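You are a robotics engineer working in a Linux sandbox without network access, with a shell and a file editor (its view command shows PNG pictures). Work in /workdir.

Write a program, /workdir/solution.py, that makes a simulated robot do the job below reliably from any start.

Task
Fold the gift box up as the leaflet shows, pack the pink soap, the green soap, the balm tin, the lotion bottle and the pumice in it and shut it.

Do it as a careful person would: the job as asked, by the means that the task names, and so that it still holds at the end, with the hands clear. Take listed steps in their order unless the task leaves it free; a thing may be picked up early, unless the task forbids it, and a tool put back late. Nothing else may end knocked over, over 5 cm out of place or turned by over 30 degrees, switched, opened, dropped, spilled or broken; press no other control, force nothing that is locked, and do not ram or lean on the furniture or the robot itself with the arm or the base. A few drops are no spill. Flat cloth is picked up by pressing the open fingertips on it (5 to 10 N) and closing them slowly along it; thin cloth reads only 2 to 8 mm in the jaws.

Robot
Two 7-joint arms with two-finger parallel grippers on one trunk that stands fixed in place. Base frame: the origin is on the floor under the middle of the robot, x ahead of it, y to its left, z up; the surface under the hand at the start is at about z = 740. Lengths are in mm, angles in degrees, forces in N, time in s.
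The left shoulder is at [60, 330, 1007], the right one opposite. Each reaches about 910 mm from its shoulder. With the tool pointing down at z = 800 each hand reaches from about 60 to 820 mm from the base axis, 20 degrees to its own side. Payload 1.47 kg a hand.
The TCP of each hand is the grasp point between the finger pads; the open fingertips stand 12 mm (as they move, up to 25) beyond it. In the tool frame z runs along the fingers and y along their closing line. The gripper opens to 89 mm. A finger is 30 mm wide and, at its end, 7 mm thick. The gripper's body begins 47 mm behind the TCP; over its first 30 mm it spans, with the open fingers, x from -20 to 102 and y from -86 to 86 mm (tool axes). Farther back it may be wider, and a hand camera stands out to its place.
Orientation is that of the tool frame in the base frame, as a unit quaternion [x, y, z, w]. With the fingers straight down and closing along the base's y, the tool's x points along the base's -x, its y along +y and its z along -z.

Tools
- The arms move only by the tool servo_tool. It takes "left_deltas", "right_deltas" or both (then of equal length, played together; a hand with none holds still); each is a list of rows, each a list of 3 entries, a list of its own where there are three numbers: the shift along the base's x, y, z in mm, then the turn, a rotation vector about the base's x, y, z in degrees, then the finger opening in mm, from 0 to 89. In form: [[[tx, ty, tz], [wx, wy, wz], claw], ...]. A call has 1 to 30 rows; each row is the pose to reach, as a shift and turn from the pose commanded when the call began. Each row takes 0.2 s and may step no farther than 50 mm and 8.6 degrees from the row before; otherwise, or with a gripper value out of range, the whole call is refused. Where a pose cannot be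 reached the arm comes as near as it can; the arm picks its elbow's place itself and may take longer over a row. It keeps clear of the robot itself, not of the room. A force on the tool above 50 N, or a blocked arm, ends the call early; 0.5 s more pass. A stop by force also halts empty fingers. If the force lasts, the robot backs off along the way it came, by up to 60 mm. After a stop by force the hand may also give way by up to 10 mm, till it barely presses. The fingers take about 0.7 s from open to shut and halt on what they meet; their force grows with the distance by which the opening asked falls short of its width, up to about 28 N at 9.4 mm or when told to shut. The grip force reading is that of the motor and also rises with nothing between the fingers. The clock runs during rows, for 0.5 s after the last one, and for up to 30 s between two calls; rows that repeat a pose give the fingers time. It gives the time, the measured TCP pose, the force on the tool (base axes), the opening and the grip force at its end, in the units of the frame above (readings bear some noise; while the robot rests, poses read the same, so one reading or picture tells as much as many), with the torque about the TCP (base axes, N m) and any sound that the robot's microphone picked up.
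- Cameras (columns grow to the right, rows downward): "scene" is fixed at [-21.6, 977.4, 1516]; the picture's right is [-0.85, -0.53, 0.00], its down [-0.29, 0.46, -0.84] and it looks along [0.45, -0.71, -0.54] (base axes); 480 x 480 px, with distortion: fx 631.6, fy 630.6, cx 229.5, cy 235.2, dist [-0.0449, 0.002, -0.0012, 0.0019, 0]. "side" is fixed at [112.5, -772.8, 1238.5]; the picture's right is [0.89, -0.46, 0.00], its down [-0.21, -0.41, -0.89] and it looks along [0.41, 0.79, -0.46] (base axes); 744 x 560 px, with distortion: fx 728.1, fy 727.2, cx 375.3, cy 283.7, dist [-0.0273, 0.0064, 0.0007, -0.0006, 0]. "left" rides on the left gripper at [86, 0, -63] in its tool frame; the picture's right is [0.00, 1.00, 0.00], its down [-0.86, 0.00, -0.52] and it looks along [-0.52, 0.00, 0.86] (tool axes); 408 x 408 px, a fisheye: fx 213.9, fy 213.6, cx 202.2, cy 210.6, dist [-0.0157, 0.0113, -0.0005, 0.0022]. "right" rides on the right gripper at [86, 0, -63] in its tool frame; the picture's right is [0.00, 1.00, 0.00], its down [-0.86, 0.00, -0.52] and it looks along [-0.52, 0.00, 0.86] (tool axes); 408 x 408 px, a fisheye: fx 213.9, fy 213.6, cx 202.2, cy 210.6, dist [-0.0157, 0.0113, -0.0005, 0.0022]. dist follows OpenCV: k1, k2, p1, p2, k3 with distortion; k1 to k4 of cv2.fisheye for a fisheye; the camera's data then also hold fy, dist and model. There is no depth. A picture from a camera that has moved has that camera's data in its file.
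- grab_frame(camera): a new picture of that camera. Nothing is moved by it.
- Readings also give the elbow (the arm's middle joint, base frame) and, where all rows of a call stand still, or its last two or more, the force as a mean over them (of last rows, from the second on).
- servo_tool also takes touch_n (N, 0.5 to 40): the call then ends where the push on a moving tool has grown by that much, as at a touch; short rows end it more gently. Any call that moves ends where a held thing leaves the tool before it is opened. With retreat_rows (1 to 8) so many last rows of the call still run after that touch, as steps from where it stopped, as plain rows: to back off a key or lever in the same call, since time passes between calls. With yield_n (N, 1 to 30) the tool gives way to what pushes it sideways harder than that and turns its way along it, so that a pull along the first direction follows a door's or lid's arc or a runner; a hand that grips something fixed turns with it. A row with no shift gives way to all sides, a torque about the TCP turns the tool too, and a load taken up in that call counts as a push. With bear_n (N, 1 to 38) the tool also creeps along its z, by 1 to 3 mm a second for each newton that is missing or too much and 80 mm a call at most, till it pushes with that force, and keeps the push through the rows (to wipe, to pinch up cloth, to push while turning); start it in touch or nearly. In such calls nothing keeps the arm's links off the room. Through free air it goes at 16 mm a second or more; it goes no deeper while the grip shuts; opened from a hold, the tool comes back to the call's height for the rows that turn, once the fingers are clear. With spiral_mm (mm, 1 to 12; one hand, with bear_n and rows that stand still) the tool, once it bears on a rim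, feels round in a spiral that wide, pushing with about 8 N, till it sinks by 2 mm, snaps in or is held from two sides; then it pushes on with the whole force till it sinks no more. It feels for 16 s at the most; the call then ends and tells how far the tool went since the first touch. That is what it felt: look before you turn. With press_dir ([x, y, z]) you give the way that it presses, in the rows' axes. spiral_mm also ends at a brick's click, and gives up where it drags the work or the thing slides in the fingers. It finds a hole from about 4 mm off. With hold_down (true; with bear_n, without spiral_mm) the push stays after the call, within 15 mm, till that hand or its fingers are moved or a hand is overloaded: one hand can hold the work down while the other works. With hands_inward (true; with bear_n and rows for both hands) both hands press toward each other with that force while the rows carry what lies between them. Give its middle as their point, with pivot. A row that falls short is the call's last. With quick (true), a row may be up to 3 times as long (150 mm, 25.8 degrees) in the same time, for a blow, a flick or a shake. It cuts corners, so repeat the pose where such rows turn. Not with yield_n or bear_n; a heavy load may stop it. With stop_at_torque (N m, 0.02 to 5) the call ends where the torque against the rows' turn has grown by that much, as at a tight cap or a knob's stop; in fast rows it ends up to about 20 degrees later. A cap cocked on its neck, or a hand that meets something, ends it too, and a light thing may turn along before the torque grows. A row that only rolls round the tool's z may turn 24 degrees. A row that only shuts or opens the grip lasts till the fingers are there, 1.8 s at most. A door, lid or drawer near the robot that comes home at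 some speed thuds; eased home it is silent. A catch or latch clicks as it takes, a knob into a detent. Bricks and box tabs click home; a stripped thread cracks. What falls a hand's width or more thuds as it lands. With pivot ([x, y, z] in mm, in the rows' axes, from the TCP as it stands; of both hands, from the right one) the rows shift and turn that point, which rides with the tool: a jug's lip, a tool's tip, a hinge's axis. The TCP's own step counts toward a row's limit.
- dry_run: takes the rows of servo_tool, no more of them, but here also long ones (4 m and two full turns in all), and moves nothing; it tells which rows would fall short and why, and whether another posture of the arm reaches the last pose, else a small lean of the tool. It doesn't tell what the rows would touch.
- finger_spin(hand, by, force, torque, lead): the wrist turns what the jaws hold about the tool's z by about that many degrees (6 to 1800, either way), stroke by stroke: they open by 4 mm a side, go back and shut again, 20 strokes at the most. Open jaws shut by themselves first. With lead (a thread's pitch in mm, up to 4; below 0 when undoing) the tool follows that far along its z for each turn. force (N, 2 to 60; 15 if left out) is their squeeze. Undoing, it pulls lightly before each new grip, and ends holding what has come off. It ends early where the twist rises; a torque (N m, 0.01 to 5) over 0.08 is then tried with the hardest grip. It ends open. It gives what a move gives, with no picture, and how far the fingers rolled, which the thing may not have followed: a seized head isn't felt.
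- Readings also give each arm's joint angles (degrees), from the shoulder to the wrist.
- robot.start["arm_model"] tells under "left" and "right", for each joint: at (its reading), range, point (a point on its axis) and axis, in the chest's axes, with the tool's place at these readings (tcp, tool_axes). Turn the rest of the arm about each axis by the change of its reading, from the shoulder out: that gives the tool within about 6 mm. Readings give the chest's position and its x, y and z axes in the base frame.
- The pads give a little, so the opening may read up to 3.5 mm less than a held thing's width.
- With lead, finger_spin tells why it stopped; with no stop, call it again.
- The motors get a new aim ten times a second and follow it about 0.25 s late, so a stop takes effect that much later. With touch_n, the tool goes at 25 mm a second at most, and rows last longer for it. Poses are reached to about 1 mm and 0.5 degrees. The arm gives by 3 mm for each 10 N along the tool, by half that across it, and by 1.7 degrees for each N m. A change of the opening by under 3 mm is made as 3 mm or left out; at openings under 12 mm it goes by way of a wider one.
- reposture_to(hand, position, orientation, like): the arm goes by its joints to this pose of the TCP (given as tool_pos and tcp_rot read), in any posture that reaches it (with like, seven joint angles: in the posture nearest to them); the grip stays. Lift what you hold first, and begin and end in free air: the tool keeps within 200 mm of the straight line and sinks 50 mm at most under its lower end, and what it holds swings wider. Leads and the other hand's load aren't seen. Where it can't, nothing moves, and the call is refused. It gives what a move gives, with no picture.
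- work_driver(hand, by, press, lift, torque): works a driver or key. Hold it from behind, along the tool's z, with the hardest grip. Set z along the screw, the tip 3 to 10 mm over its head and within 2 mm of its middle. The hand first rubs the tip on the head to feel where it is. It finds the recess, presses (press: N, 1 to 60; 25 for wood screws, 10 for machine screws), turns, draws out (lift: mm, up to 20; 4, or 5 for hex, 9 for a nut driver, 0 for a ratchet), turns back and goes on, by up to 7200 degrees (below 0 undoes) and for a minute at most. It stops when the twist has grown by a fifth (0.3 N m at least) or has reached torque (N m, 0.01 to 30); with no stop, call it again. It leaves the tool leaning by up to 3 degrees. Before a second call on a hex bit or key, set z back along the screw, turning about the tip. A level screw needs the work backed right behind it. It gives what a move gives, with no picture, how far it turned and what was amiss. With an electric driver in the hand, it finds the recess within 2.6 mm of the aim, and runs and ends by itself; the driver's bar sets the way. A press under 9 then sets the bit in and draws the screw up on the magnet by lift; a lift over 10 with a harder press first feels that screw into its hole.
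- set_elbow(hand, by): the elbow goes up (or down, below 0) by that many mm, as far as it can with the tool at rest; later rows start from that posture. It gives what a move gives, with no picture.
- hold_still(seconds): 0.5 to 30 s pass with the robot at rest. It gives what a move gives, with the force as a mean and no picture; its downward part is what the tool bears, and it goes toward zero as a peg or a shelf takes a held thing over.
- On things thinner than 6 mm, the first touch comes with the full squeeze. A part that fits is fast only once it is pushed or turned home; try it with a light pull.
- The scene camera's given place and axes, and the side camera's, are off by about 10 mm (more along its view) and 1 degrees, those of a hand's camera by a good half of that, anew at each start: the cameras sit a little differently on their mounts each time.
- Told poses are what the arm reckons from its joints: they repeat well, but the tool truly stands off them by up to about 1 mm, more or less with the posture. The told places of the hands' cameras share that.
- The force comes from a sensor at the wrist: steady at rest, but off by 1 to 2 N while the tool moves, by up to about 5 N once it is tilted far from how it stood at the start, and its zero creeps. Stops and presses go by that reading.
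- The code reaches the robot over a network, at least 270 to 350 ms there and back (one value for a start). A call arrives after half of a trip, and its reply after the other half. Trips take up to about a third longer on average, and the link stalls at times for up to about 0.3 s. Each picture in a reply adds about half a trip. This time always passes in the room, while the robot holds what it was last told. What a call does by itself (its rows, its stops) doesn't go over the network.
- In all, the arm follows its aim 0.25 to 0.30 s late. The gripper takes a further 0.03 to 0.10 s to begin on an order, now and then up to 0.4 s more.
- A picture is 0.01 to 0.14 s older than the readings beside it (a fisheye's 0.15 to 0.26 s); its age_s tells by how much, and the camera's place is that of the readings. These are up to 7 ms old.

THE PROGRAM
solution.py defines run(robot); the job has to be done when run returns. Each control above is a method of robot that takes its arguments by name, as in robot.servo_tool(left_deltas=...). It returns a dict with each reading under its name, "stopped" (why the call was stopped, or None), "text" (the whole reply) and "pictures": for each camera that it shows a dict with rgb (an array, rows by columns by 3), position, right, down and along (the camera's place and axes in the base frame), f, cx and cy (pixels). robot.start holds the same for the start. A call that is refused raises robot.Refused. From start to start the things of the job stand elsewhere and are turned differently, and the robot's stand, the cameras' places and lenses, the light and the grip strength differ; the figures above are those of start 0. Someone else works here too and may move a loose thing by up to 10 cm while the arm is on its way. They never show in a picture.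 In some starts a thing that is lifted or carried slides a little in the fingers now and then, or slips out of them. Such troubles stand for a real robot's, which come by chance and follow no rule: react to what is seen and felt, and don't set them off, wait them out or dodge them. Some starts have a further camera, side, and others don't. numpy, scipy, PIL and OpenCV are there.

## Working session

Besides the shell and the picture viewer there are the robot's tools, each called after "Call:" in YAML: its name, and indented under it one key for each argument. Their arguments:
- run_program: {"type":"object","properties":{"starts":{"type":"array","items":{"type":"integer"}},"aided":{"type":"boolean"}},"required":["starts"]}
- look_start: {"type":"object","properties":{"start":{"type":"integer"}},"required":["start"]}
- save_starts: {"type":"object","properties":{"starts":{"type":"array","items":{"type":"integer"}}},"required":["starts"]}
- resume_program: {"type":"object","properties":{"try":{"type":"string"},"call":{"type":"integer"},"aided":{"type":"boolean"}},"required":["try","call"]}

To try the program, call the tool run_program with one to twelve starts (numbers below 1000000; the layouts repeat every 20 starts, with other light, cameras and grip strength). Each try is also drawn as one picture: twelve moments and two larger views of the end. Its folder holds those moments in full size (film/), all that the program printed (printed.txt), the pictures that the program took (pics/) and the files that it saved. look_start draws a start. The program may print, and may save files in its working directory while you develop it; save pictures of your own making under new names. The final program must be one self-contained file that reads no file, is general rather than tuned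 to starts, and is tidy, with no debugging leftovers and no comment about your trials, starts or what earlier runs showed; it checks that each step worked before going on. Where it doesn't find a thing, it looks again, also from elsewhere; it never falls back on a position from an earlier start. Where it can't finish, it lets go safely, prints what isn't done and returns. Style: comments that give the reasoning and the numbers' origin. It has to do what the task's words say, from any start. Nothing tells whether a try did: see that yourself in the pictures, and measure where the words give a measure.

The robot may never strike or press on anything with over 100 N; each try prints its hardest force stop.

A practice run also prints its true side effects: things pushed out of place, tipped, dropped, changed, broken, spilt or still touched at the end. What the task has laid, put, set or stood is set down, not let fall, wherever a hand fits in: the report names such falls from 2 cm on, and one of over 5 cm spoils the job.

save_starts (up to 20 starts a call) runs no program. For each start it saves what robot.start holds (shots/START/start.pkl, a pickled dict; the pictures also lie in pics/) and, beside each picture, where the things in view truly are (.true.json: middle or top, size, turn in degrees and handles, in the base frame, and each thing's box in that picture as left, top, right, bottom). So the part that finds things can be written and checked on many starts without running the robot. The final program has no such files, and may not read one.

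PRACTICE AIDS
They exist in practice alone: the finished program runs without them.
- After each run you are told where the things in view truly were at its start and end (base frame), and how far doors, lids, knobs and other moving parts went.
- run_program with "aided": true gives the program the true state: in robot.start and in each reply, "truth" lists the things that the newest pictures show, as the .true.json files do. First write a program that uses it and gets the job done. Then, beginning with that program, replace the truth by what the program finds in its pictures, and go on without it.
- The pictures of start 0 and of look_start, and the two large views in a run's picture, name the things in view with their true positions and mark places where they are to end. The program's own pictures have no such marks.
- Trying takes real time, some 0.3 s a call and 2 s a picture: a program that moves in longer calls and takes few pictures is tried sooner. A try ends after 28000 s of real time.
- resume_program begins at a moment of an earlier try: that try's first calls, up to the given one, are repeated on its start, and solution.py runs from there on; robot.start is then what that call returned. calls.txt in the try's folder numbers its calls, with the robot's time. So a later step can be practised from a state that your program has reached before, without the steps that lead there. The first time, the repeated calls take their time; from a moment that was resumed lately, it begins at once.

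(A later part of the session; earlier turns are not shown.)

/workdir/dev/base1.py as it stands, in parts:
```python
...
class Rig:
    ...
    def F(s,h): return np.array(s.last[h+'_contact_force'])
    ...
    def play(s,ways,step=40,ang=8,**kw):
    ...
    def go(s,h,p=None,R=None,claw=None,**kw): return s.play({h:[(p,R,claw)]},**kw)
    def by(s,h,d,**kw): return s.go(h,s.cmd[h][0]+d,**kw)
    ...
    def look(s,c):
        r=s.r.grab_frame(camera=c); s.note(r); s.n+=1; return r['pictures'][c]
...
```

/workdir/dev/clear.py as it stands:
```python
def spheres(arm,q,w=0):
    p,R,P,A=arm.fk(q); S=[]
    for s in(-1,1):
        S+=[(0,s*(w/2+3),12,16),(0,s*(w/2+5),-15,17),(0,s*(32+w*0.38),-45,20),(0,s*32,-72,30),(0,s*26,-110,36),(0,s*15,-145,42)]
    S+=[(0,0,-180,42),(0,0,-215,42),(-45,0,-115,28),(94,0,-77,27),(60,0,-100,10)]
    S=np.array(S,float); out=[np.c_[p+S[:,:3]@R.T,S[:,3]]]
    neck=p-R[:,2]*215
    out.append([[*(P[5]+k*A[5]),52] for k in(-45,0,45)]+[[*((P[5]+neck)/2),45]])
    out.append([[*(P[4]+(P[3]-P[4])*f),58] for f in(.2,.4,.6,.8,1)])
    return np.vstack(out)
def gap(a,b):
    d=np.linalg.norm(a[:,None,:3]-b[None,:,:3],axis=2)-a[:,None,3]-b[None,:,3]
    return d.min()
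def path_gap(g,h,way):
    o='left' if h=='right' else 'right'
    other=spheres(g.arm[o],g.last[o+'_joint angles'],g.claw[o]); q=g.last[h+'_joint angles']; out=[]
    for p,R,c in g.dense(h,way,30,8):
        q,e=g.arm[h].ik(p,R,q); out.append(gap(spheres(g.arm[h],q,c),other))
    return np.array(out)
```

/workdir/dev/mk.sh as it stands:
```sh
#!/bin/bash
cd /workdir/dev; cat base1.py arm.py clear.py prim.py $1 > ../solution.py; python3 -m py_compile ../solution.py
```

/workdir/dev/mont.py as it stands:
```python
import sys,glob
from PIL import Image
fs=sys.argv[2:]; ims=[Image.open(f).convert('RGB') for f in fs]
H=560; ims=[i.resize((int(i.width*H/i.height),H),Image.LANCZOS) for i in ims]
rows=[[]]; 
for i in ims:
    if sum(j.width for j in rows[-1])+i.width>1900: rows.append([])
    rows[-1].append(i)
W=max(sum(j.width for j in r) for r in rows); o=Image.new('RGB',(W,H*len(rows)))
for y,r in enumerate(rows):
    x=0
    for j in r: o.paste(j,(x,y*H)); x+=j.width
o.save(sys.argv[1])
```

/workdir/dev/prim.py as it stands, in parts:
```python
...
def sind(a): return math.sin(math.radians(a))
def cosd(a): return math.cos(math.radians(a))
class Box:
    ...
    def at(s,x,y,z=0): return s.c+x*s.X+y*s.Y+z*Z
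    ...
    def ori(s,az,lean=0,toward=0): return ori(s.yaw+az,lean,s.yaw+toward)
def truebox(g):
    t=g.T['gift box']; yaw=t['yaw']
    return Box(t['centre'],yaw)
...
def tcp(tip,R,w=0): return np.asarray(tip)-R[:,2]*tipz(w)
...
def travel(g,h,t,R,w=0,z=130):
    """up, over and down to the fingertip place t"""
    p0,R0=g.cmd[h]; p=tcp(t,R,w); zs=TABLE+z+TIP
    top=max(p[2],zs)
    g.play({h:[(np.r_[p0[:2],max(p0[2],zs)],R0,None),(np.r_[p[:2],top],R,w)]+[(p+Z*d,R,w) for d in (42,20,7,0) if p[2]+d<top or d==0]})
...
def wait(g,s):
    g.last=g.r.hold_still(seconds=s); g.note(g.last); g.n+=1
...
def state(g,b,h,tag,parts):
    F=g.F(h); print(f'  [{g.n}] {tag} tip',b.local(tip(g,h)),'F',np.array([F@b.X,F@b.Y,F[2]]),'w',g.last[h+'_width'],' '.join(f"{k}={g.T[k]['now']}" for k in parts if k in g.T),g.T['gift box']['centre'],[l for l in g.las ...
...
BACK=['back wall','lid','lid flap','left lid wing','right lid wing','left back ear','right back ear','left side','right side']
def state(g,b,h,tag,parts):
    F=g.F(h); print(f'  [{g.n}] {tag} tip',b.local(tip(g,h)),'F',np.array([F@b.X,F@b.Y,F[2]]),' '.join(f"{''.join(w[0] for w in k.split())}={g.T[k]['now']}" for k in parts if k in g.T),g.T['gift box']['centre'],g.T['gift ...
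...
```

```bash
cd /workdir; head -14 runs/040_start0/printed.txt; cd runs/040_start0/pics; ls *.png; python3 /workdir/dev/mont.py /workdir/m.png $(ls *.png | tail -12 | head -9)
```

```text
  [7] in tip [-110.4  187.4   81.4] F [-4.5  0.2  0.3] bw=38.4 l=0.2 lf=99.6 llw=84.9 rlw=90.2 lbe=90.5 rbe=89.8 ls=89.8 rs=89.3 [362.0, 172.0, 741.0] 0
  [7] in tip [110.7 188.6  79.9] F [ 6.   1.2 -0.2] bw=38.4 l=0.2 lf=99.6 llw=84.9 rlw=90.2 lbe=90.5 rbe=89.8 ls=89.8 rs=89.3 [362.0, 172.0, 741.0] 0
  [8] over tip [-107.9  177.6   90.6] F [-24.2   0.1  -1.5] bw=40.3 l=-3.8 lf=99.6 llw=94.6 rlw=95.6 lbe=90.5 rbe=89.8 ls=89.8 rs=89.3 [358.0, 168.0, 745.0] 2
  [8] over tip [108.9 184.9  88.5] F [25.   1.2 -0.5] bw=40.3 l=-3.8 lf=99.6 llw=94.6 rlw=95.6 lbe=90.5 rbe=89.8 ls=89.8 rs=89.3 [358.0, 168.0, 745.0] 2
  [10] off tip [-134.5  184.8   85.1] F [ 0.4  0.2 -0.4] bw=39.0 l=-0.3 lf=99.6 llw=51.0 rlw=53.9 lbe=90.5 rbe=89.8 ls=89.8 rs=89.3 [363.0, 174.0, 741.0] 0
  [10] off tip [134.2 184.5  84.8] F [ 0.9  0.5 -0.1] bw=39.0 l=-0.3 lf=99.6 llw=51.0 rlw=53.9 lbe=90.5 rbe=89.8 ls=89.8 rs=89.3 [363.0, 174.0, 741.0] 0
  [16] touch tip [ 98.9 -22.8  52.8] F [1.2 1.2 0. ] bw=39.0 l=-0.3 lf=99.6 llw=51.0 rlw=53.9 lbe=90.5 rbe=89.8 ls=89.8 rs=89.3 [363.0, 174.0, 741.0] 0
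  [17] hold tip [ 97.4 -22.9  51.2] F [ 1.9  0.8 11.1] bw=39.0 l=-0.3 lf=99.6 llw=51.0 rlw=53.9 lbe=90.5 rbe=89.8 ls=89.8 rs=90.7 [363.0, 174.0, 741.0] 0
  [19] 60 tip [ -9.5 181.9 140.9] F [0.2 0.7 0.1] bw=39.0 l=2.7 lf=99.6 llw=50.9 rlw=53.9 lbe=90.5 rbe=89.8 ls=89.8 rs=90.7 [363.0, 174.0, 741.0] 0
  [20] 80 tip [ -9.8 120.8 162.4] F [ 0.4  0.7 -0.2] bw=39.0 l=5.8 lf=99.6 llw=50.9 rlw=53.9 lbe=90.5 rbe=89.8 ls=89.8 rs=90.7 [363.0, 174.0, 741.0] 0
  [21] 90 tip [ -9.7  87.9 166.1] F [ 0.5  1.1 -0.5] bw=39.0 l=6.7 lf=99.6 llw=50.9 rlw=53.9 lbe=90.5 rbe=89.8 ls=89.8 rs=90.7 [363.0, 174.0, 741.0] 0
  [23] lid 15 tip [-10.2  60.1 162.2] F [ 0.3  1.7 -0.3] bw=39.0 l=14.3 lf=99.6 llw=50.9 rlw=53.9 lbe=90.5 rbe=90.0 ls=89.8 rs=90.7 [363.0, 174.0, 741.0] 0
  [24] lid 30 tip [ -9.7  31.5 150.8] F [0.3 1.7 0. ] bw=39.0 l=29.6 lf=99.6 llw=50.9 rlw=53.9 lbe=90.5 rbe=90.1 ls=89.8 rs=90.7 [362.0, 174.0, 741.0] 0
  [25] lid 42 tip [-10.   13.  138.4] F [-0.2  3.6  1.2] bw=39.0 l=40.5 lf=99.6 llw=50.9 rlw=36.9 lbe=90.5 rbe=90.1 ls=89.8 rs=90.7 [362.0, 175.0, 741.0] 0
295_right.png
296_right.png
300_left.png
301_right.png
304_scene.png
317_right.png
322_scene.png
323_right.png
326_right.png
329_scene.png
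330_right.png
333_scene.png
334_right.png
337_scene.png
338_right.png
343_scene.png
344_right.png
```

View /workdir/m.png

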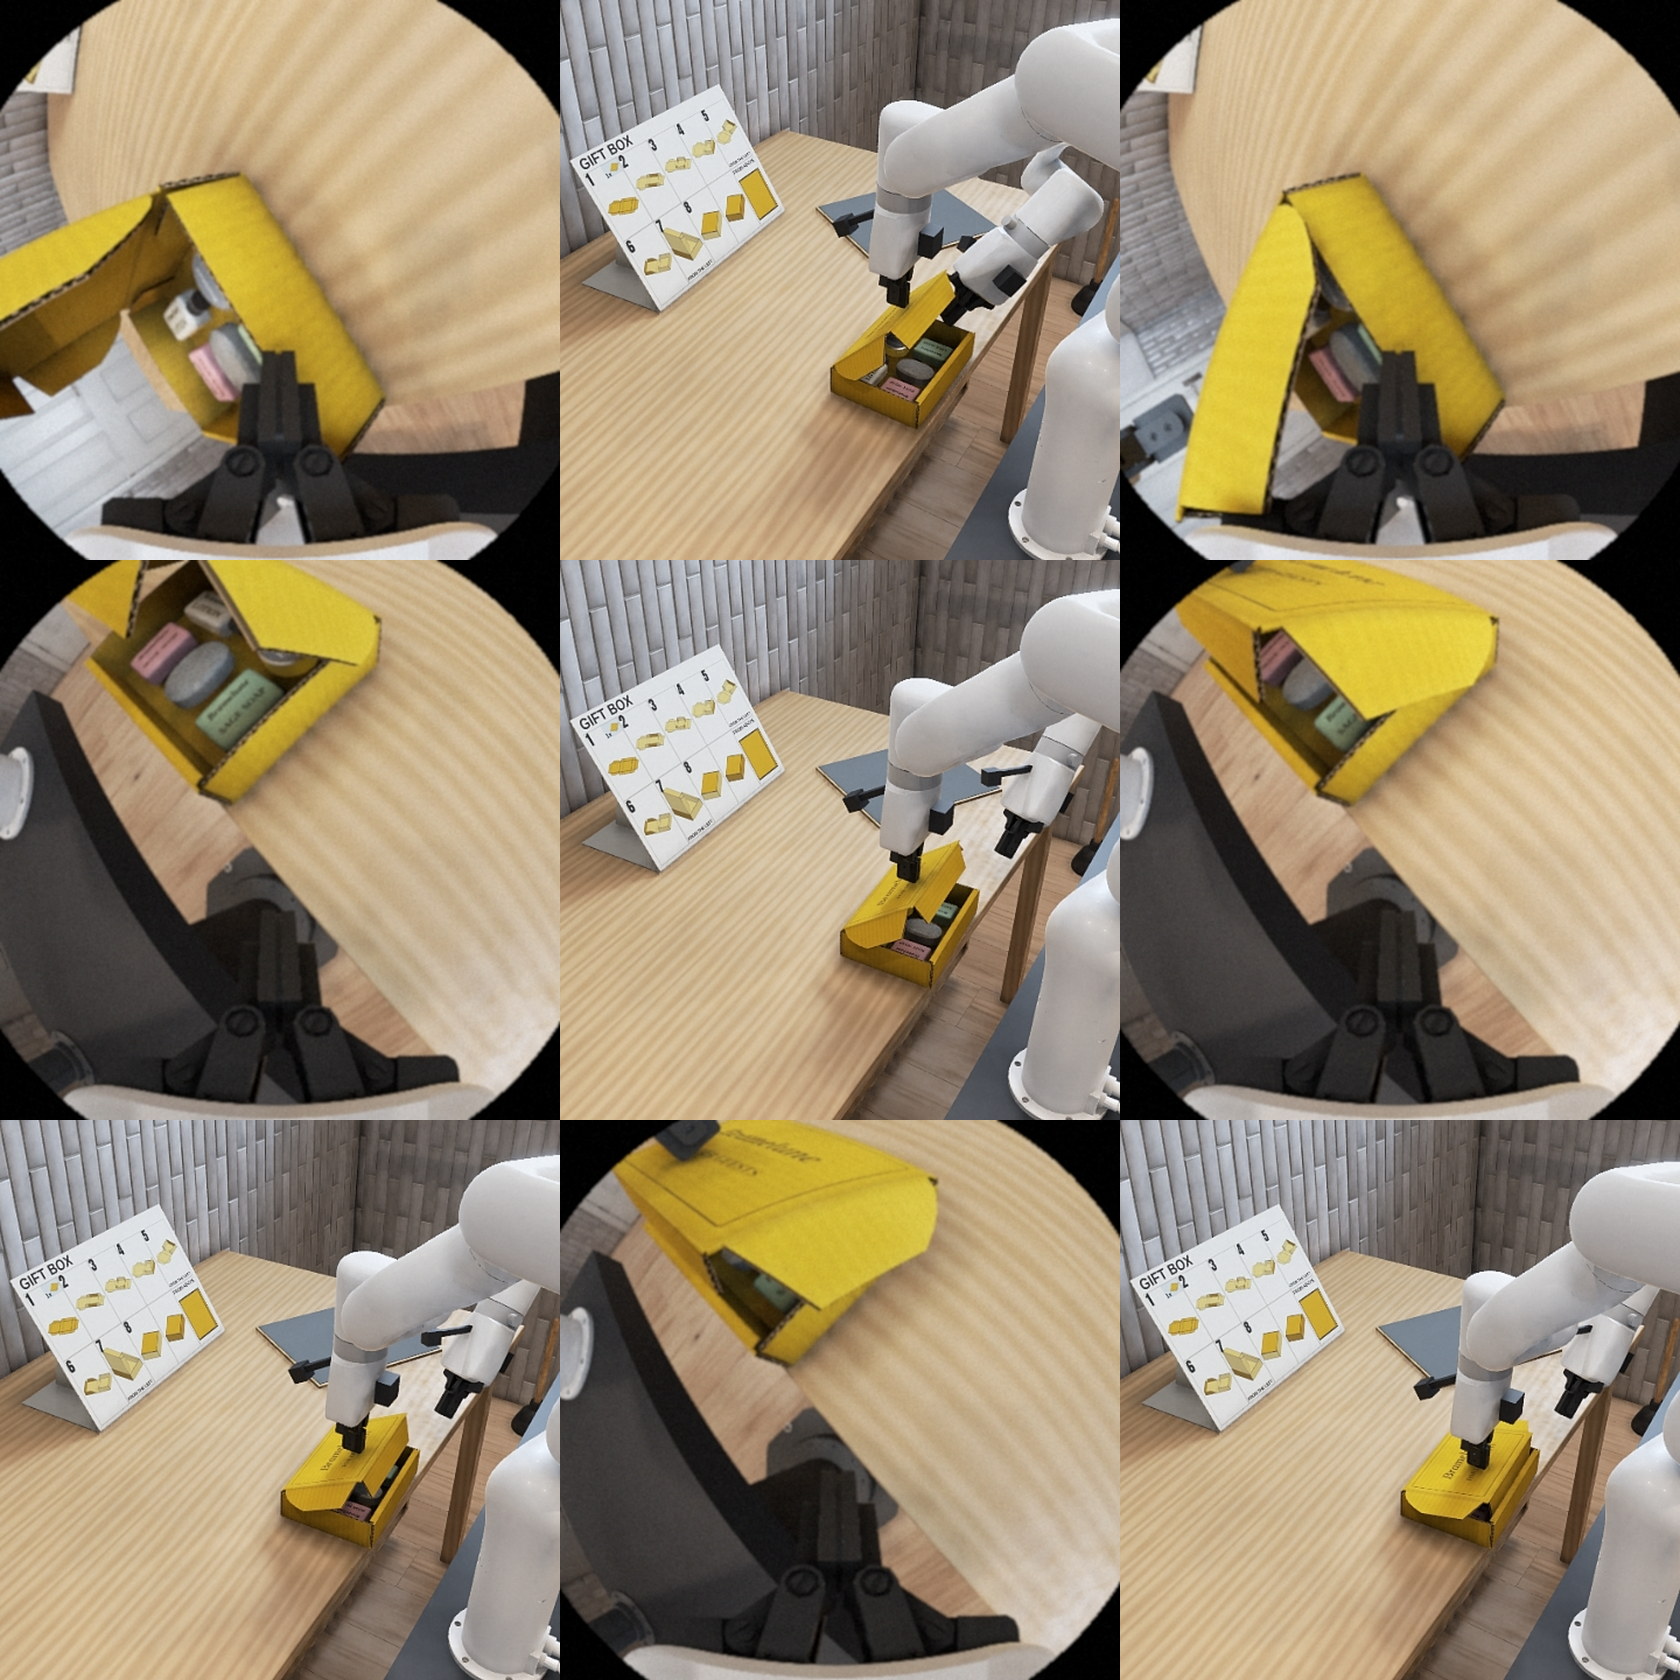

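```bash
cd /workdir; cat > dev/e16.py <<'E'
def run(robot):
    g=Rig(robot); g.look('right'); b=truebox(g); S=95; HH=28; LEAN=30
    SX={'left':-1,'right':1}; R={'left':b.ori(180,LEAN,180),'right':b.ori(0,LEAN,0)}
    def P(h,bw,l,x,hh=HH,dz=0,dy=0):
        a=bw+l
        y=73.6+48.6*cosd(bw)+S*cosd(a)-hh*sind(a); z=1.3+48.6*sind(bw)+S*sind(a)+hh*cosd(a)
        return tcp(b.at(SX[h]*x,y+dy,z+dz)+15*R[h][:,0],R[h])
    def both(L,tag,step=9):
        g.play({h:[(P(h,*q),R[h],0) for q in L] for h in SX},step=step)
        for h in SX: state(g,b,h,tag,BACK)
    a0=38.7
    for h in ('right','left'):
        travel(g,h,P(h,a0,0,140,14)+R[h][:,2]*23.6,R[h],z=170)
    g.look('left'); g.look('right')
    both([(a0,0,93.3+HH*cosd(t),HH*sind(t)) for t in (30,40,50,60,70,80,90)],'in')
    X=90.5
    both([(a0,0,X)],'squeeze'); g.look('scene')
    both([(a0,0,X,HH,0,40)],'drag'); g.look('scene'); b=Box(b.at(0,40),b.yaw)
    for a1 in (55,70,80,90):
        both([(a,0,X,HH,-np.interp(a,[55,85],[0,3])) for a in np.linspace(a0,a1,5)[1:]],f'bw {a1}'); a0=a1
    g.look('scene'); g.look('right'); a0=0
    for a1 in (10,20,30,40,50,62):
        both([(90,a,X,HH,-3) for a in np.linspace(a0,a1,4)[1:]],f'lid {a1}'); a0=a1
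        if a1 in (30,62): g.look('scene'); g.look('right')
    both([(90,a0,97,HH,-3)],'loose'); both([(90,a0,125)],'off'); wait(g,3); g.look('scene'); g.look('right'); state(g,b,'left','later',BACK)
    g.by('right',Z*40+b.X*80)
    h='left'; g.by(h,Z*110); R=b.ori(90)
    Q=lambda a:tcp(b.at(-10,73.6-116*sind(a)+15+1.3*cosd(a),50+116*cosd(a)+1.3*sind(a)),R)
    g.go(h,Q(40)+Z*30,R); g.go(h,Q(40),R); a0=40
    for a1 in (65,78,86,91):
        g.play({h:[(Q(a),R,0) for a in np.linspace(a0,a1,4)[1:]]},step=12); a0=a1
        state(g,b,h,f'lid {a1}',BACK)
        if np.linalg.norm(g.F(h))>15: break
    g.by(h,Z*100); g.look('scene'); state(g,b,h,'later',BACK)
    for i in range(2): wait(g,10); g.look('scene'); state(g,b,h,'later',BACK)
    g.look('right')
E
dev/mk.sh e16.py
```

```text
(no output)
```

Call:
resume_program:
  try: "038_start0"
  call: 251
  aided: true

```text
start 0: the program ran to its end; ended at 703 s after 47 calls; force stops 0; side effects: gift box on the floor; picture: runs/041_start0/film.png
truly, at the start (base frame, mm): gift box middle [453.0, 130.0, 741.0], turned -54.0 degrees; pink soap middle [478.0, -309.0, 759.0], turned -30.0 degrees; gift box inside top [454.0, 131.0, 743.0], turned -54.0 degrees; green soap middle [622.0, -300.0, 759.0], turned -30.0 degrees; balm tin middle [579.0, -373.0, 758.0], turned -30.0 degrees; lotion bottle middle [522.0, -242.0, 759.0], turned -30.0 degrees; pumice middle [566.0, -176.0, 759.0], turned -30.0 degrees; gift box right side middle [525.0, 33.0, 741.0], turned to 0.0 degrees (shut 90.0, open 0.0); gift box front wall middle [374.0, 72.0, 741.0], turned to -0.0 degrees (shut 90.0, open 0.0); gift box right front ear middle [444.0, -26.0, 741.0], turned to -0.0 degrees (shut 90.0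, open 0.0); gift box wall top middle [352.0, 55.0, 741.0], turned to -0.0 degrees (shut 90.0, open 0.0); gift box inner wall middle [330.0, 39.0, 741.0], turned to -0.0 degrees (shut 90.0, open 0.0); gift box back wall middle [532.0, 188.0, 741.0], turned to -0.0 degrees (shut 90.0, open 0.0); gift box right back ear middle [603.0, 91.0, 741.0], turned to 0.0 degrees (shut 90.0, open 0.0); gift box left side middle [381.0, 227.0, 741.0], turned to 0.0 degrees (shut 90.0, open 0.0); gift box left front ear middle [301.0, 168.0, 741.0], turned to -0.0 degrees (shut 90.0, open 0.0)
truly, at the end (base frame, mm): gift box middle [283.0, 165.0, 27.0], turned -96.0 degrees; pink soap middle [298.0, 235.0, 29.0], turned -10.0 degrees; green soap middle [268.0, 160.0, 43.0], turned -26.0 degrees; balm tin middle [363.0, 170.0, 34.0], turned -15.0 degrees; lotion bottle middle [346.0, 215.0, 34.0], turned -92.0 degrees; pumice middle [313.0, 180.0, 31.0], turned -29.0 degrees; gift box fittings board middle [584.0, -266.0, 744.0], turned -30.0 degrees
truly, parts that move: gift box right side turns from 90 (shut) to 0 (open) degrees: 0 at the start, 0 to 89.3 on the way, 89.2 at the end; gift box front wall turns from 90 (shut) to 0 (open) degrees: -0 at the start, -0 to 89.5 on the way, 89.5 at the end; gift box right front ear turns from 90 (shut) to 0 (open) degrees: -0 at the start, -0 to 89.6 on the way, 89.6 at the end; gift box wall top turns from 90 (shut) to 0 (open) degrees: -0 at the start, -0 to 78.9 on the way, 78.9 at the end; gift box inner wall turns from 90 (shut) to 0 (open) degrees: -0 at the start, -0 to 100 on the way, 100 at the end; gift box back wall turns from 90 (shut) to 0 (open) degrees: -0 at the start, -0 to 90.5 on the way, 44.1 at the end;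 gift box right back ear turns from 90 (shut) to 0 (open) degrees: 0 at the start, 0 to 90 on the way, 89.8 at the end; gift box left side turns from 90 (shut) to 0 (open) degrees: 0 at the start, 0 to 89.8 on the way, 89.7 at the end
.5  -17.1   79.4] F [-0.7 -0.3  0.2] bw=89.2 l=5.3 lf=99.6 llw=43.9 rlw=51.2 lbe=90.5 rbe=90.0 ls=89.7 rs=89.2 [308.0, 176.0, 741.0] 0
  [24] lid 50 tip [103.  -17.9  79.8] F [2.1 1.  0.3] bw=89.2 l=5.3 lf=99.6 llw=43.9 rlw=51.2 lbe=90.5 rbe=90.0 ls=89.7 rs=89.2 [308.0, 176.0, 741.0] 0
  [25] lid 62 tip [-104.   -23.7   59.3] F [ 0.2 -0.5  0.4] bw=88.5 l=4.6 lf=99.6 llw=45.2 rlw=51.2 lbe=90.5 rbe=90.0 ls=89.7 rs=89.2 [299.0, 175.0, 741.0] 0
  [25] lid 62 tip [103.2 -23.8  59.7] F [ 1.7  0.9 -0.1] bw=88.5 l=4.6 lf=99.6 llw=45.2 rlw=51.2 lbe=90.5 rbe=90.0 ls=89.7 rs=89.2 [299.0, 175.0, 741.0] 0
  [28] loose tip [-109.3  -23.4   59.2] F [ 0.3 -0.7 -0.1] bw=83.2 l=4.6 lf=99.6 llw=45.1 rlw=51.2 lbe=90.5 rbe=90.0 ls=89.7 rs=89.2 [295.0, 176.0, 742.0] 0
  [28] loose tip [109.2 -23.6  59.7] F [ 1.1  0.3 -0.4] bw=83.2 l=4.6 lf=99.6 llw=45.1 rlw=51.2 lbe=90.5 rbe=90.0 ls=89.7 rs=89.2 [295.0, 176.0, 742.0] 0
  [29] off tip [-138.2  -23.7   62.4] F [ 0.1 -0.9 -0.5] bw=54.0 l=1.2 lf=99.6 llw=43.6 rlw=51.2 lbe=90.5 rbe=89.9 ls=89.7 rs=89.2 [284.0, 173.0, 741.0] 0
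  [29] off tip [137.7 -23.7  62.2] F [ 1.2 -0.1 -0.5] bw=54.0 l=1.2 lf=99.6 llw=43.6 rlw=51.2 lbe=90.5 rbe=89.9 ls=89.7 rs=89.2 [284.0, 173.0, 741.0] 0
  [32] later tip [-137.9  -23.7   62.4] F [ 0.3 -0.6 -0.5] bw=54.0 l=1.1 lf=99.6 llw=43.6 rlw=51.2 lbe=90.5 rbe=89.9 ls=89.7 rs=89.2 [284.0, 173.0, 741.0] 0
   ~ 35 ['heard: thud, thud, thud']
  [37] lid 65 tip [ -9.5 -15.7  99.6] F [ 0.5  0.1 -0.1] bw=44.1 l=-0.0 lf=99.5 llw=43.6 rlw=51.2 lbe=90.5 rbe=89.8 ls=89.7 rs=89.2 [283.0, 165.0, 27.0] 13
  [38] lid 78 tip [ -9.9 -24.8  75.2] F [ 0.4  0.  -0.1] bw=44.1 l=-0.0 lf=99.5 llw=43.6 rlw=51.2 lbe=90.5 rbe=89.8 ls=89.7 rs=89.2 [283.0, 165.0, 27.0] 13
  [39] lid 86 tip [ -9.9 -27.   58.7] F [ 0.4  0.2 -0.5] bw=44.1 l=-0.0 lf=99.5 llw=43.6 rlw=51.2 lbe=90.5 rbe=89.8 ls=89.7 rs=89.2 [283.0, 165.0, 27.0] 13
  [40] lid 91 tip [ -9.6 -27.3  48.6] F [ 0.4 -0.2 -0.6] bw=44.1 l=-0.0 lf=99.5 llw=43.6 rlw=51.2 lbe=90.5 rbe=89.8 ls=89.7 rs=89.2 [283.0, 165.0, 27.0] 13
  [42] later tip [-10.2 -27.7 149.1] F [-0.1 -0.1 -0.4] bw=44.1 l=-0.0 lf=99.5 llw=43.6 rlw=51.2 lbe=90.5 rbe=89.8 ls=89.7 rs=89.2 [283.0, 165.0, 27.0] 13
  [44] later tip [-10.3 -27.5 149.2] F [ 0.4  0.1 -0.4] bw=44.1 l=-0.0 lf=99.5 llw=43.6 rlw=51.2 lbe=90.5 rbe=89.8 ls=89.7 rs=89.2 [283.0, 165.0, 27.0] 13
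  [46] later tip [-10.3 -27.5 149.2] F [ 0.5  0.1 -0.3] bw=44.1 l=-0.0 lf=99.5 llw=43.6 rlw=51.2 lbe=90.5 rbe=89.8 ls=89.7 rs=89.2 [283.0, 165.0, 27.0] 13
```

```bash
cd /workdir; cat runs/041_start0/printed.txt | cut -c1-190; cd runs/041_start0/pics; python3 /workdir/dev/mont.py /workdir/m.png $(ls *.png | tail -12)
```

```text
  [7] in tip [-109.5  168.5  106.3] F [-4.4 -1.   0.5] bw=49.7 l=1.1 lf=99.6 llw=48.7 rlw=52.2 lbe=90.5 rbe=89.8 ls=89.8 rs=89.3 [363.0, 172.0, 741.0] 0
  [7] in tip [108.8 168.7 104.7] F [ 5.8  0.3 -1. ] bw=49.7 l=1.1 lf=99.6 llw=48.7 rlw=52.2 lbe=90.5 rbe=89.8 ls=89.8 rs=89.3 [363.0, 172.0, 741.0] 0
  [8] squeeze tip [-108.4  168.8  106.2] F [-7.1 -1.4 -0.1] bw=49.5 l=1.1 lf=99.6 llw=49.5 rlw=53.1 lbe=90.5 rbe=89.8 ls=89.8 rs=89.3 [363.0, 172.0, 741.0] 0
  [8] squeeze tip [108.4 169.4 104.1] F [ 9.   0.2 -1.2] bw=49.5 l=1.1 lf=99.6 llw=49.5 rlw=53.1 lbe=90.5 rbe=89.8 ls=89.8 rs=89.3 [363.0, 172.0, 741.0] 0
  [10] drag tip [-102.9  208.7  106.2] F [-0.9 -0.6  1.4] bw=50.3 l=1.7 lf=99.6 llw=49.5 rlw=52.2 lbe=90.5 rbe=89.8 ls=89.8 rs=89.3 [397.0, 172.0, 742.0] 0
  [10] drag tip [103.5 207.6 105.1] F [ 3.   0.2 -1.1] bw=50.3 l=1.7 lf=99.6 llw=49.5 rlw=52.2 lbe=90.5 rbe=89.8 ls=89.8 rs=89.3 [397.0, 172.0, 742.0] 0
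  [12] bw 55 tip [-103.3  133.1  127.6] F [-0.  -0.4 -0.5] bw=65.5 l=3.2 lf=99.6 llw=43.6 rlw=51.3 lbe=90.5 rbe=89.8 ls=89.8 rs=89.3 [397.0, 172.0, 741.0] 0
  [12] bw 55 tip [102.6 132.4 127.5] F [ 1.1  0.  -0.4] bw=65.5 l=3.2 lf=99.6 llw=43.6 rlw=51.3 lbe=90.5 rbe=89.8 ls=89.8 rs=89.3 [397.0, 172.0, 741.0] 0
  [13] bw 70 tip [-103.    96.   136.7] F [ 0.5 -0.5 -0.2] bw=77.5 l=5.2 lf=99.6 llw=43.6 rlw=51.2 lbe=90.5 rbe=89.8 ls=89.8 rs=89.3 [394.0, 172.0, 741.0] 0
  [13] bw 70 tip [103.4  96.4 136.9] F [0.9 0.8 0.1] bw=77.5 l=5.2 lf=99.6 llw=43.6 rlw=51.2 lbe=90.5 rbe=89.8 ls=89.8 rs=89.3 [394.0, 172.0, 741.0] 0
  [14] bw 80 tip [-103.3   71.1  137.3] F [ 0.3 -0.3 -0.4] bw=85.6 l=6.2 lf=99.6 llw=43.6 rlw=51.2 lbe=90.5 rbe=89.7 ls=89.8 rs=89.3 [392.0, 172.0, 741.0] 0
  [14] bw 80 tip [102.8  70.7 137.5] F [1.1 0.8 0.1] bw=85.6 l=6.2 lf=99.6 llw=43.6 rlw=51.2 lbe=90.5 rbe=89.7 ls=89.8 rs=89.3 [392.0, 172.0, 741.0] 0
  [15] bw 90 tip [-102.9   45.8  134.1] F [ 0.9 -0.3 -0.1] bw=90.5 l=7.1 lf=99.6 llw=43.6 rlw=51.2 lbe=90.5 rbe=90.0 ls=89.8 rs=89.3 [380.0, 173.0, 741.0] 0
  [15] bw 90 tip [102.9  45.2 134.7] F [ 1.2  0.6 -0.5] bw=90.5 l=7.1 lf=99.6 llw=43.6 rlw=51.2 lbe=90.5 rbe=90.0 ls=89.8 rs=89.3 [380.0, 173.0, 741.0] 0
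  [18] lid 10 tip [-103.4   29.5  127.6] F [ 0.4 -0.4 -0.4] bw=90.5 l=7.2 lf=99.6 llw=43.6 rlw=51.2 lbe=90.5 rbe=90.0 ls=89.7 rs=89.2 [364.0, 175.0, 741.0] 0
  [18] lid 10 tip [102.8  30.1 128.2] F [ 1.1  0.8 -0.4] bw=90.5 l=7.2 lf=99.6 llw=43.6 rlw=51.2 lbe=90.5 rbe=90.0 ls=89.7 rs=89.2 [364.0, 175.0, 741.0] 0
  [19] lid 20 tip [-103.6   14.5  118.6] F [ 0.1 -0.5 -0.4] bw=90.4 l=6.7 lf=99.6 llw=43.6 rlw=51.2 lbe=90.5 rbe=90.0 ls=89.7 rs=89.2 [347.0, 175.0, 741.0] 0
  [19] lid 20 tip [103.4  14.9 118.9] F [ 1.   0.7 -0.1] bw=90.4 l=6.7 lf=99.6 llw=43.6 rlw=51.2 lbe=90.5 rbe=90.0 ls=89.7 rs=89.2 [347.0, 175.0, 741.0] 0
  [20] lid 30 tip [-103.5    1.6  107.3] F [ 0.5 -0.4 -0.2] bw=90.4 l=6.4 lf=99.6 llw=43.6 rlw=51.2 lbe=90.5 rbe=90.0 ls=89.7 rs=89.2 [332.0, 175.0, 741.0] 0
  [20] lid 30 tip [103.1   1.6 107.9] F [1.7 0.5 0.1] bw=90.4 l=6.4 lf=99.6 llw=43.6 rlw=51.2 lbe=90.5 rbe=90.0 ls=89.7 rs=89.2 [332.0, 175.0, 741.0] 0
  [23] lid 40 tip [-103.8   -9.    93.8] F [ 0.4 -0.6 -0.2] bw=90.2 l=5.9 lf=99.6 llw=43.6 rlw=51.2 lbe=90.5 rbe=90.0 ls=89.7 rs=89.2 [320.0, 175.0, 742.0] 0
  [23] lid 40 tip [103.1  -9.   94. ] F [ 1.6  1.1 -0.6] bw=90.2 l=5.9 lf=99.6 llw=43.6 rlw=51.2 lbe=90.5 rbe=90.0 ls=89.7 rs=89.2 [320.0, 175.0, 742.0] 0
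  [24] lid 50 tip [-103.5  -17.1   79.4] F [-0.7 -0.3  0.2] bw=89.2 l=5.3 lf=99.6 llw=43.9 rlw=51.2 lbe=90.5 rbe=90.0 ls=89.7 rs=89.2 [308.0, 176.0, 741.0] 0
  [24] lid 50 tip [103.  -17.9  79.8] F [2.1 1.  0.3] bw=89.2 l=5.3 lf=99.6 llw=43.9 rlw=51.2 lbe=90.5 rbe=90.0 ls=89.7 rs=89.2 [308.0, 176.0, 741.0] 0
  [25] lid 62 tip [-104.   -23.7   59.3] F [ 0.2 -0.5  0.4] bw=88.5 l=4.6 lf=99.6 llw=45.2 rlw=51.2 lbe=90.5 rbe=90.0 ls=89.7 rs=89.2 [299.0, 175.0, 741.0] 0
  [25] lid 62 tip [103.2 -23.8  59.7] F [ 1.7  0.9 -0.1] bw=88.5 l=4.6 lf=99.6 llw=45.2 rlw=51.2 lbe=90.5 rbe=90.0 ls=89.7 rs=89.2 [299.0, 175.0, 741.0] 0
  [28] loose tip [-109.3  -23.4   59.2] F [ 0.3 -0.7 -0.1] bw=83.2 l=4.6 lf=99.6 llw=45.1 rlw=51.2 lbe=90.5 rbe=90.0 ls=89.7 rs=89.2 [295.0, 176.0, 742.0] 0
  [28] loose tip [109.2 -23.6  59.7] F [ 1.1  0.3 -0.4] bw=83.2 l=4.6 lf=99.6 llw=45.1 rlw=51.2 lbe=90.5 rbe=90.0 ls=89.7 rs=89.2 [295.0, 176.0, 742.0] 0
  [29] off tip [-138.2  -23.7   62.4] F [ 0.1 -0.9 -0.5] bw=54.0 l=1.2 lf=99.6 llw=43.6 rlw=51.2 lbe=90.5 rbe=89.9 ls=89.7 rs=89.2 [284.0, 173.0, 741.0] 0
  [29] off tip [137.7 -23.7  62.2] F [ 1.2 -0.1 -0.5] bw=54.0 l=1.2 lf=99.6 llw=43.6 rlw=51.2 lbe=90.5 rbe=89.9 ls=89.7 rs=89.2 [284.0, 173.0, 741.0] 0
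  [32] later tip [-137.9  -23.7   62.4] F [ 0.3 -0.6 -0.5] bw=54.0 l=1.1 lf=99.6 llw=43.6 rlw=51.2 lbe=90.5 rbe=89.9 ls=89.7 rs=89.2 [284.0, 173.0, 741.0] 0
   ~ 35 ['heard: thud, thud, thud']
  [37] lid 65 tip [ -9.5 -15.7  99.6] F [ 0.5  0.1 -0.1] bw=44.1 l=-0.0 lf=99.5 llw=43.6 rlw=51.2 lbe=90.5 rbe=89.8 ls=89.7 rs=89.2 [283.0, 165.0, 27.0] 13
  [38] lid 78 tip [ -9.9 -24.8  75.2] F [ 0.4  0.  -0.1] bw=44.1 l=-0.0 lf=99.5 llw=43.6 rlw=51.2 lbe=90.5 rbe=89.8 ls=89.7 rs=89.2 [283.0, 165.0, 27.0] 13
  [39] lid 86 tip [ -9.9 -27.   58.7] F [ 0.4  0.2 -0.5] bw=44.1 l=-0.0 lf=99.5 llw=43.6 rlw=51.2 lbe=90.5 rbe=89.8 ls=89.7 rs=89.2 [283.0, 165.0, 27.0] 13
  [40] lid 91 tip [ -9.6 -27.3  48.6] F [ 0.4 -0.2 -0.6] bw=44.1 l=-0.0 lf=99.5 llw=43.6 rlw=51.2 lbe=90.5 rbe=89.8 ls=89.7 rs=89.2 [283.0, 165.0, 27.0] 13
  [42] later tip [-10.2 -27.7 149.1] F [-0.1 -0.1 -0.4] bw=44.1 l=-0.0 lf=99.5 llw=43.6 rlw=51.2 lbe=90.5 rbe=89.8 ls=89.7 rs=89.2 [283.0, 165.0, 27.0] 13
  [44] later tip [-10.3 -27.5 149.2] F [ 0.4  0.1 -0.4] bw=44.1 l=-0.0 lf=99.5 llw=43.6 rlw=51.2 lbe=90.5 rbe=89.8 ls=89.7 rs=89.2 [283.0, 165.0, 27.0] 13
  [46] later tip [-10.3 -27.5 149.2] F [ 0.5  0.1 -0.3] bw=44.1 l=-0.0 lf=99.5 llw=43.6 rlw=51.2 lbe=90.5 rbe=89.8 ls=89.7 rs=89.2 [283.0, 165.0, 27.0] 13
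```

View /workdir/m.png

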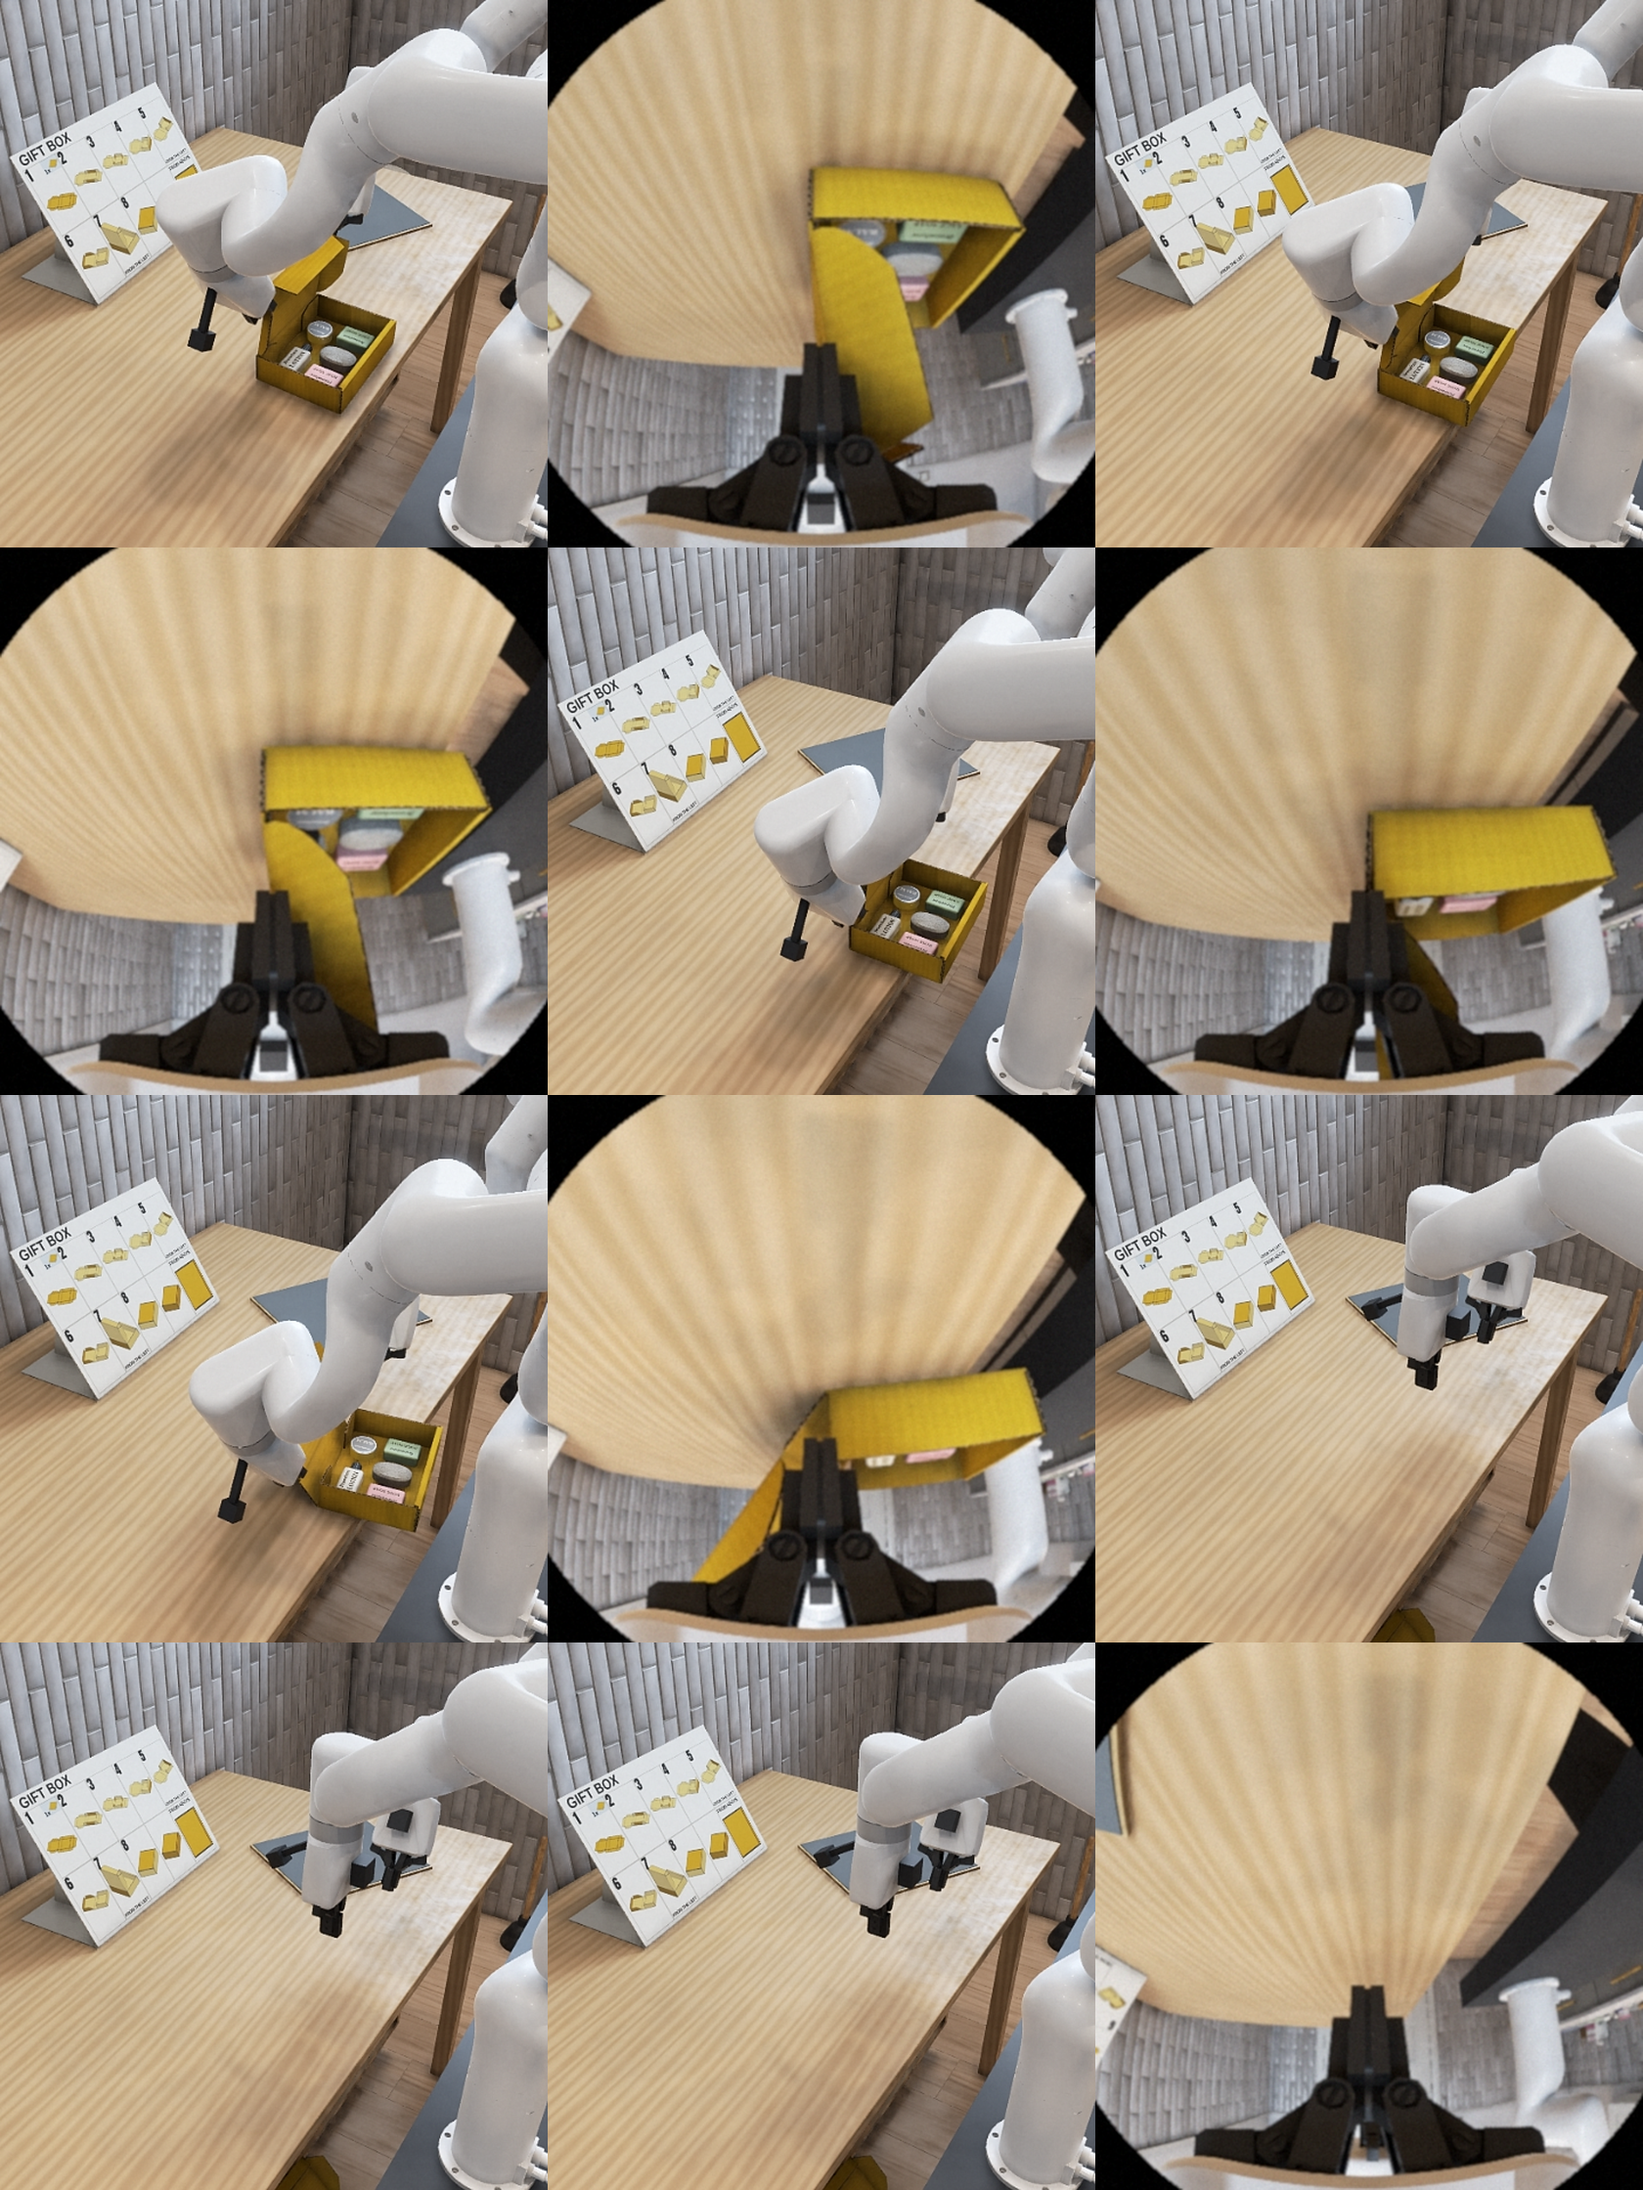

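```bash
cd /workdir; python3 - <<'E'
s=open('dev/e16.py').read()
s=s.replace("S=95; HH=28; LEAN=30","S=100; HH=26; LEAN=8")
s=s.replace("P(h,a0,0,140,14)","P(h,a0,0,136,HH-14)")
s=s.replace("[(a0,0,93.3+HH*cosd(t),HH*sind(t)) for t in (30,40,50,60,70,80,90)]","[(a0,0,92+39*cosd(t),HH+39*(sind(t)-1)) for t in (40,50,60,70,80,88)]")
s=s.replace("X=90.5","X=91")
s=s.replace("(a0,0,X,HH,0,40)],'drag')","(a0,0,X,HH,0,70)],'drag')").replace("b.at(0,40)","b.at(0,70)")
s=s.replace("(a,0,X,HH,-np.interp(a,[55,85],[0,3]))","(a,0,X,HH,0,0)")
s=s.replace("(90,a,X,HH,-3)","(90,a,X,HH,0,-a/3)")
s=s.replace("both([(90,a0,97,HH,-3)],'loose'); both([(90,a0,125)],'off')","b=Box(b.at(0,-a0/3),b.yaw); both([(90,a0,97)],'loose'); both([(90,a0,125)],'off')")
s=s.replace("    g.by('right',Z*40+b.X*80)\n","    g.by('right',Z*40+b.X*80); b=truebox(g)\n    if g.T['lid']['now']<30: return\n")
open('dev/e17.py','w').write(s)
E
cat dev/e17.py; dev/mk.sh e17.py
```

```text
def run(robot):
    g=Rig(robot); g.look('right'); b=truebox(g); S=100; HH=26; LEAN=8
    SX={'left':-1,'right':1}; R={'left':b.ori(180,LEAN,180),'right':b.ori(0,LEAN,0)}
    def P(h,bw,l,x,hh=HH,dz=0,dy=0):
        a=bw+l
        y=73.6+48.6*cosd(bw)+S*cosd(a)-hh*sind(a); z=1.3+48.6*sind(bw)+S*sind(a)+hh*cosd(a)
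        return tcp(b.at(SX[h]*x,y+dy,z+dz)+15*R[h][:,0],R[h])
    def both(L,tag,step=9):
        g.play({h:[(P(h,*q),R[h],0) for q in L] for h in SX},step=step)
        for h in SX: state(g,b,h,tag,BACK)
    a0=38.7
    for h in ('right','left'):
        travel(g,h,P(h,a0,0,136,HH-14)+R[h][:,2]*23.6,R[h],z=170)
    g.look('left'); g.look('right')
    both([(a0,0,92+39*cosd(t),HH+39*(sind(t)-1)) for t in (40,50,60,70,80,88)],'in')
    X=91
    both([(a0,0,X)],'squeeze'); g.look('scene')
    both([(a0,0,X,HH,0,70)],'drag'); g.look('scene'); b=Box(b.at(0,70),b.yaw)
    for a1 in (55,70,80,90):
        both([(a,0,X,HH,0,0) for a in np.linspace(a0,a1,5)[1:]],f'bw {a1}'); a0=a1
    g.look('scene'); g.look('right'); a0=0
    for a1 in (10,20,30,40,50,62):
        both([(90,a,X,HH,0,-a/3) for a in np.linspace(a0,a1,4)[1:]],f'lid {a1}'); a0=a1
        if a1 in (30,62): g.look('scene'); g.look('right')
    b=Box(b.at(0,-a0/3),b.yaw); both([(90,a0,97)],'loose'); both([(90,a0,125)],'off'); wait(g,3); g.look('scene'); g.look('right'); state(g,b,'left','later',BACK)
    g.by('right',Z*40+b.X*80); b=truebox(g)
    if g.T['lid']['now']<30: return
    h='left'; g.by(h,Z*110); R=b.ori(90)
    Q=lambda a:tcp(b.at(-10,73.6-116*sind(a)+15+1.3*cosd(a),50+116*cosd(a)+1.3*sind(a)),R)
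    g.go(h,Q(40)+Z*30,R); g.go(h,Q(40),R); a0=40
    for a1 in (65,78,86,91):
        g.play({h:[(Q(a),R,0) for a in np.linspace(a0,a1,4)[1:]]},step=12); a0=a1
        state(g,b,h,f'lid {a1}',BACK)
        if np.linalg.norm(g.F(h))>15: break
    g.by(h,Z*100); g.look('scene'); state(g,b,h,'later',BACK)
    for i in range(2): wait(g,10); g.look('scene'); state(g,b,h,'later',BACK)
    g.look('right')
```

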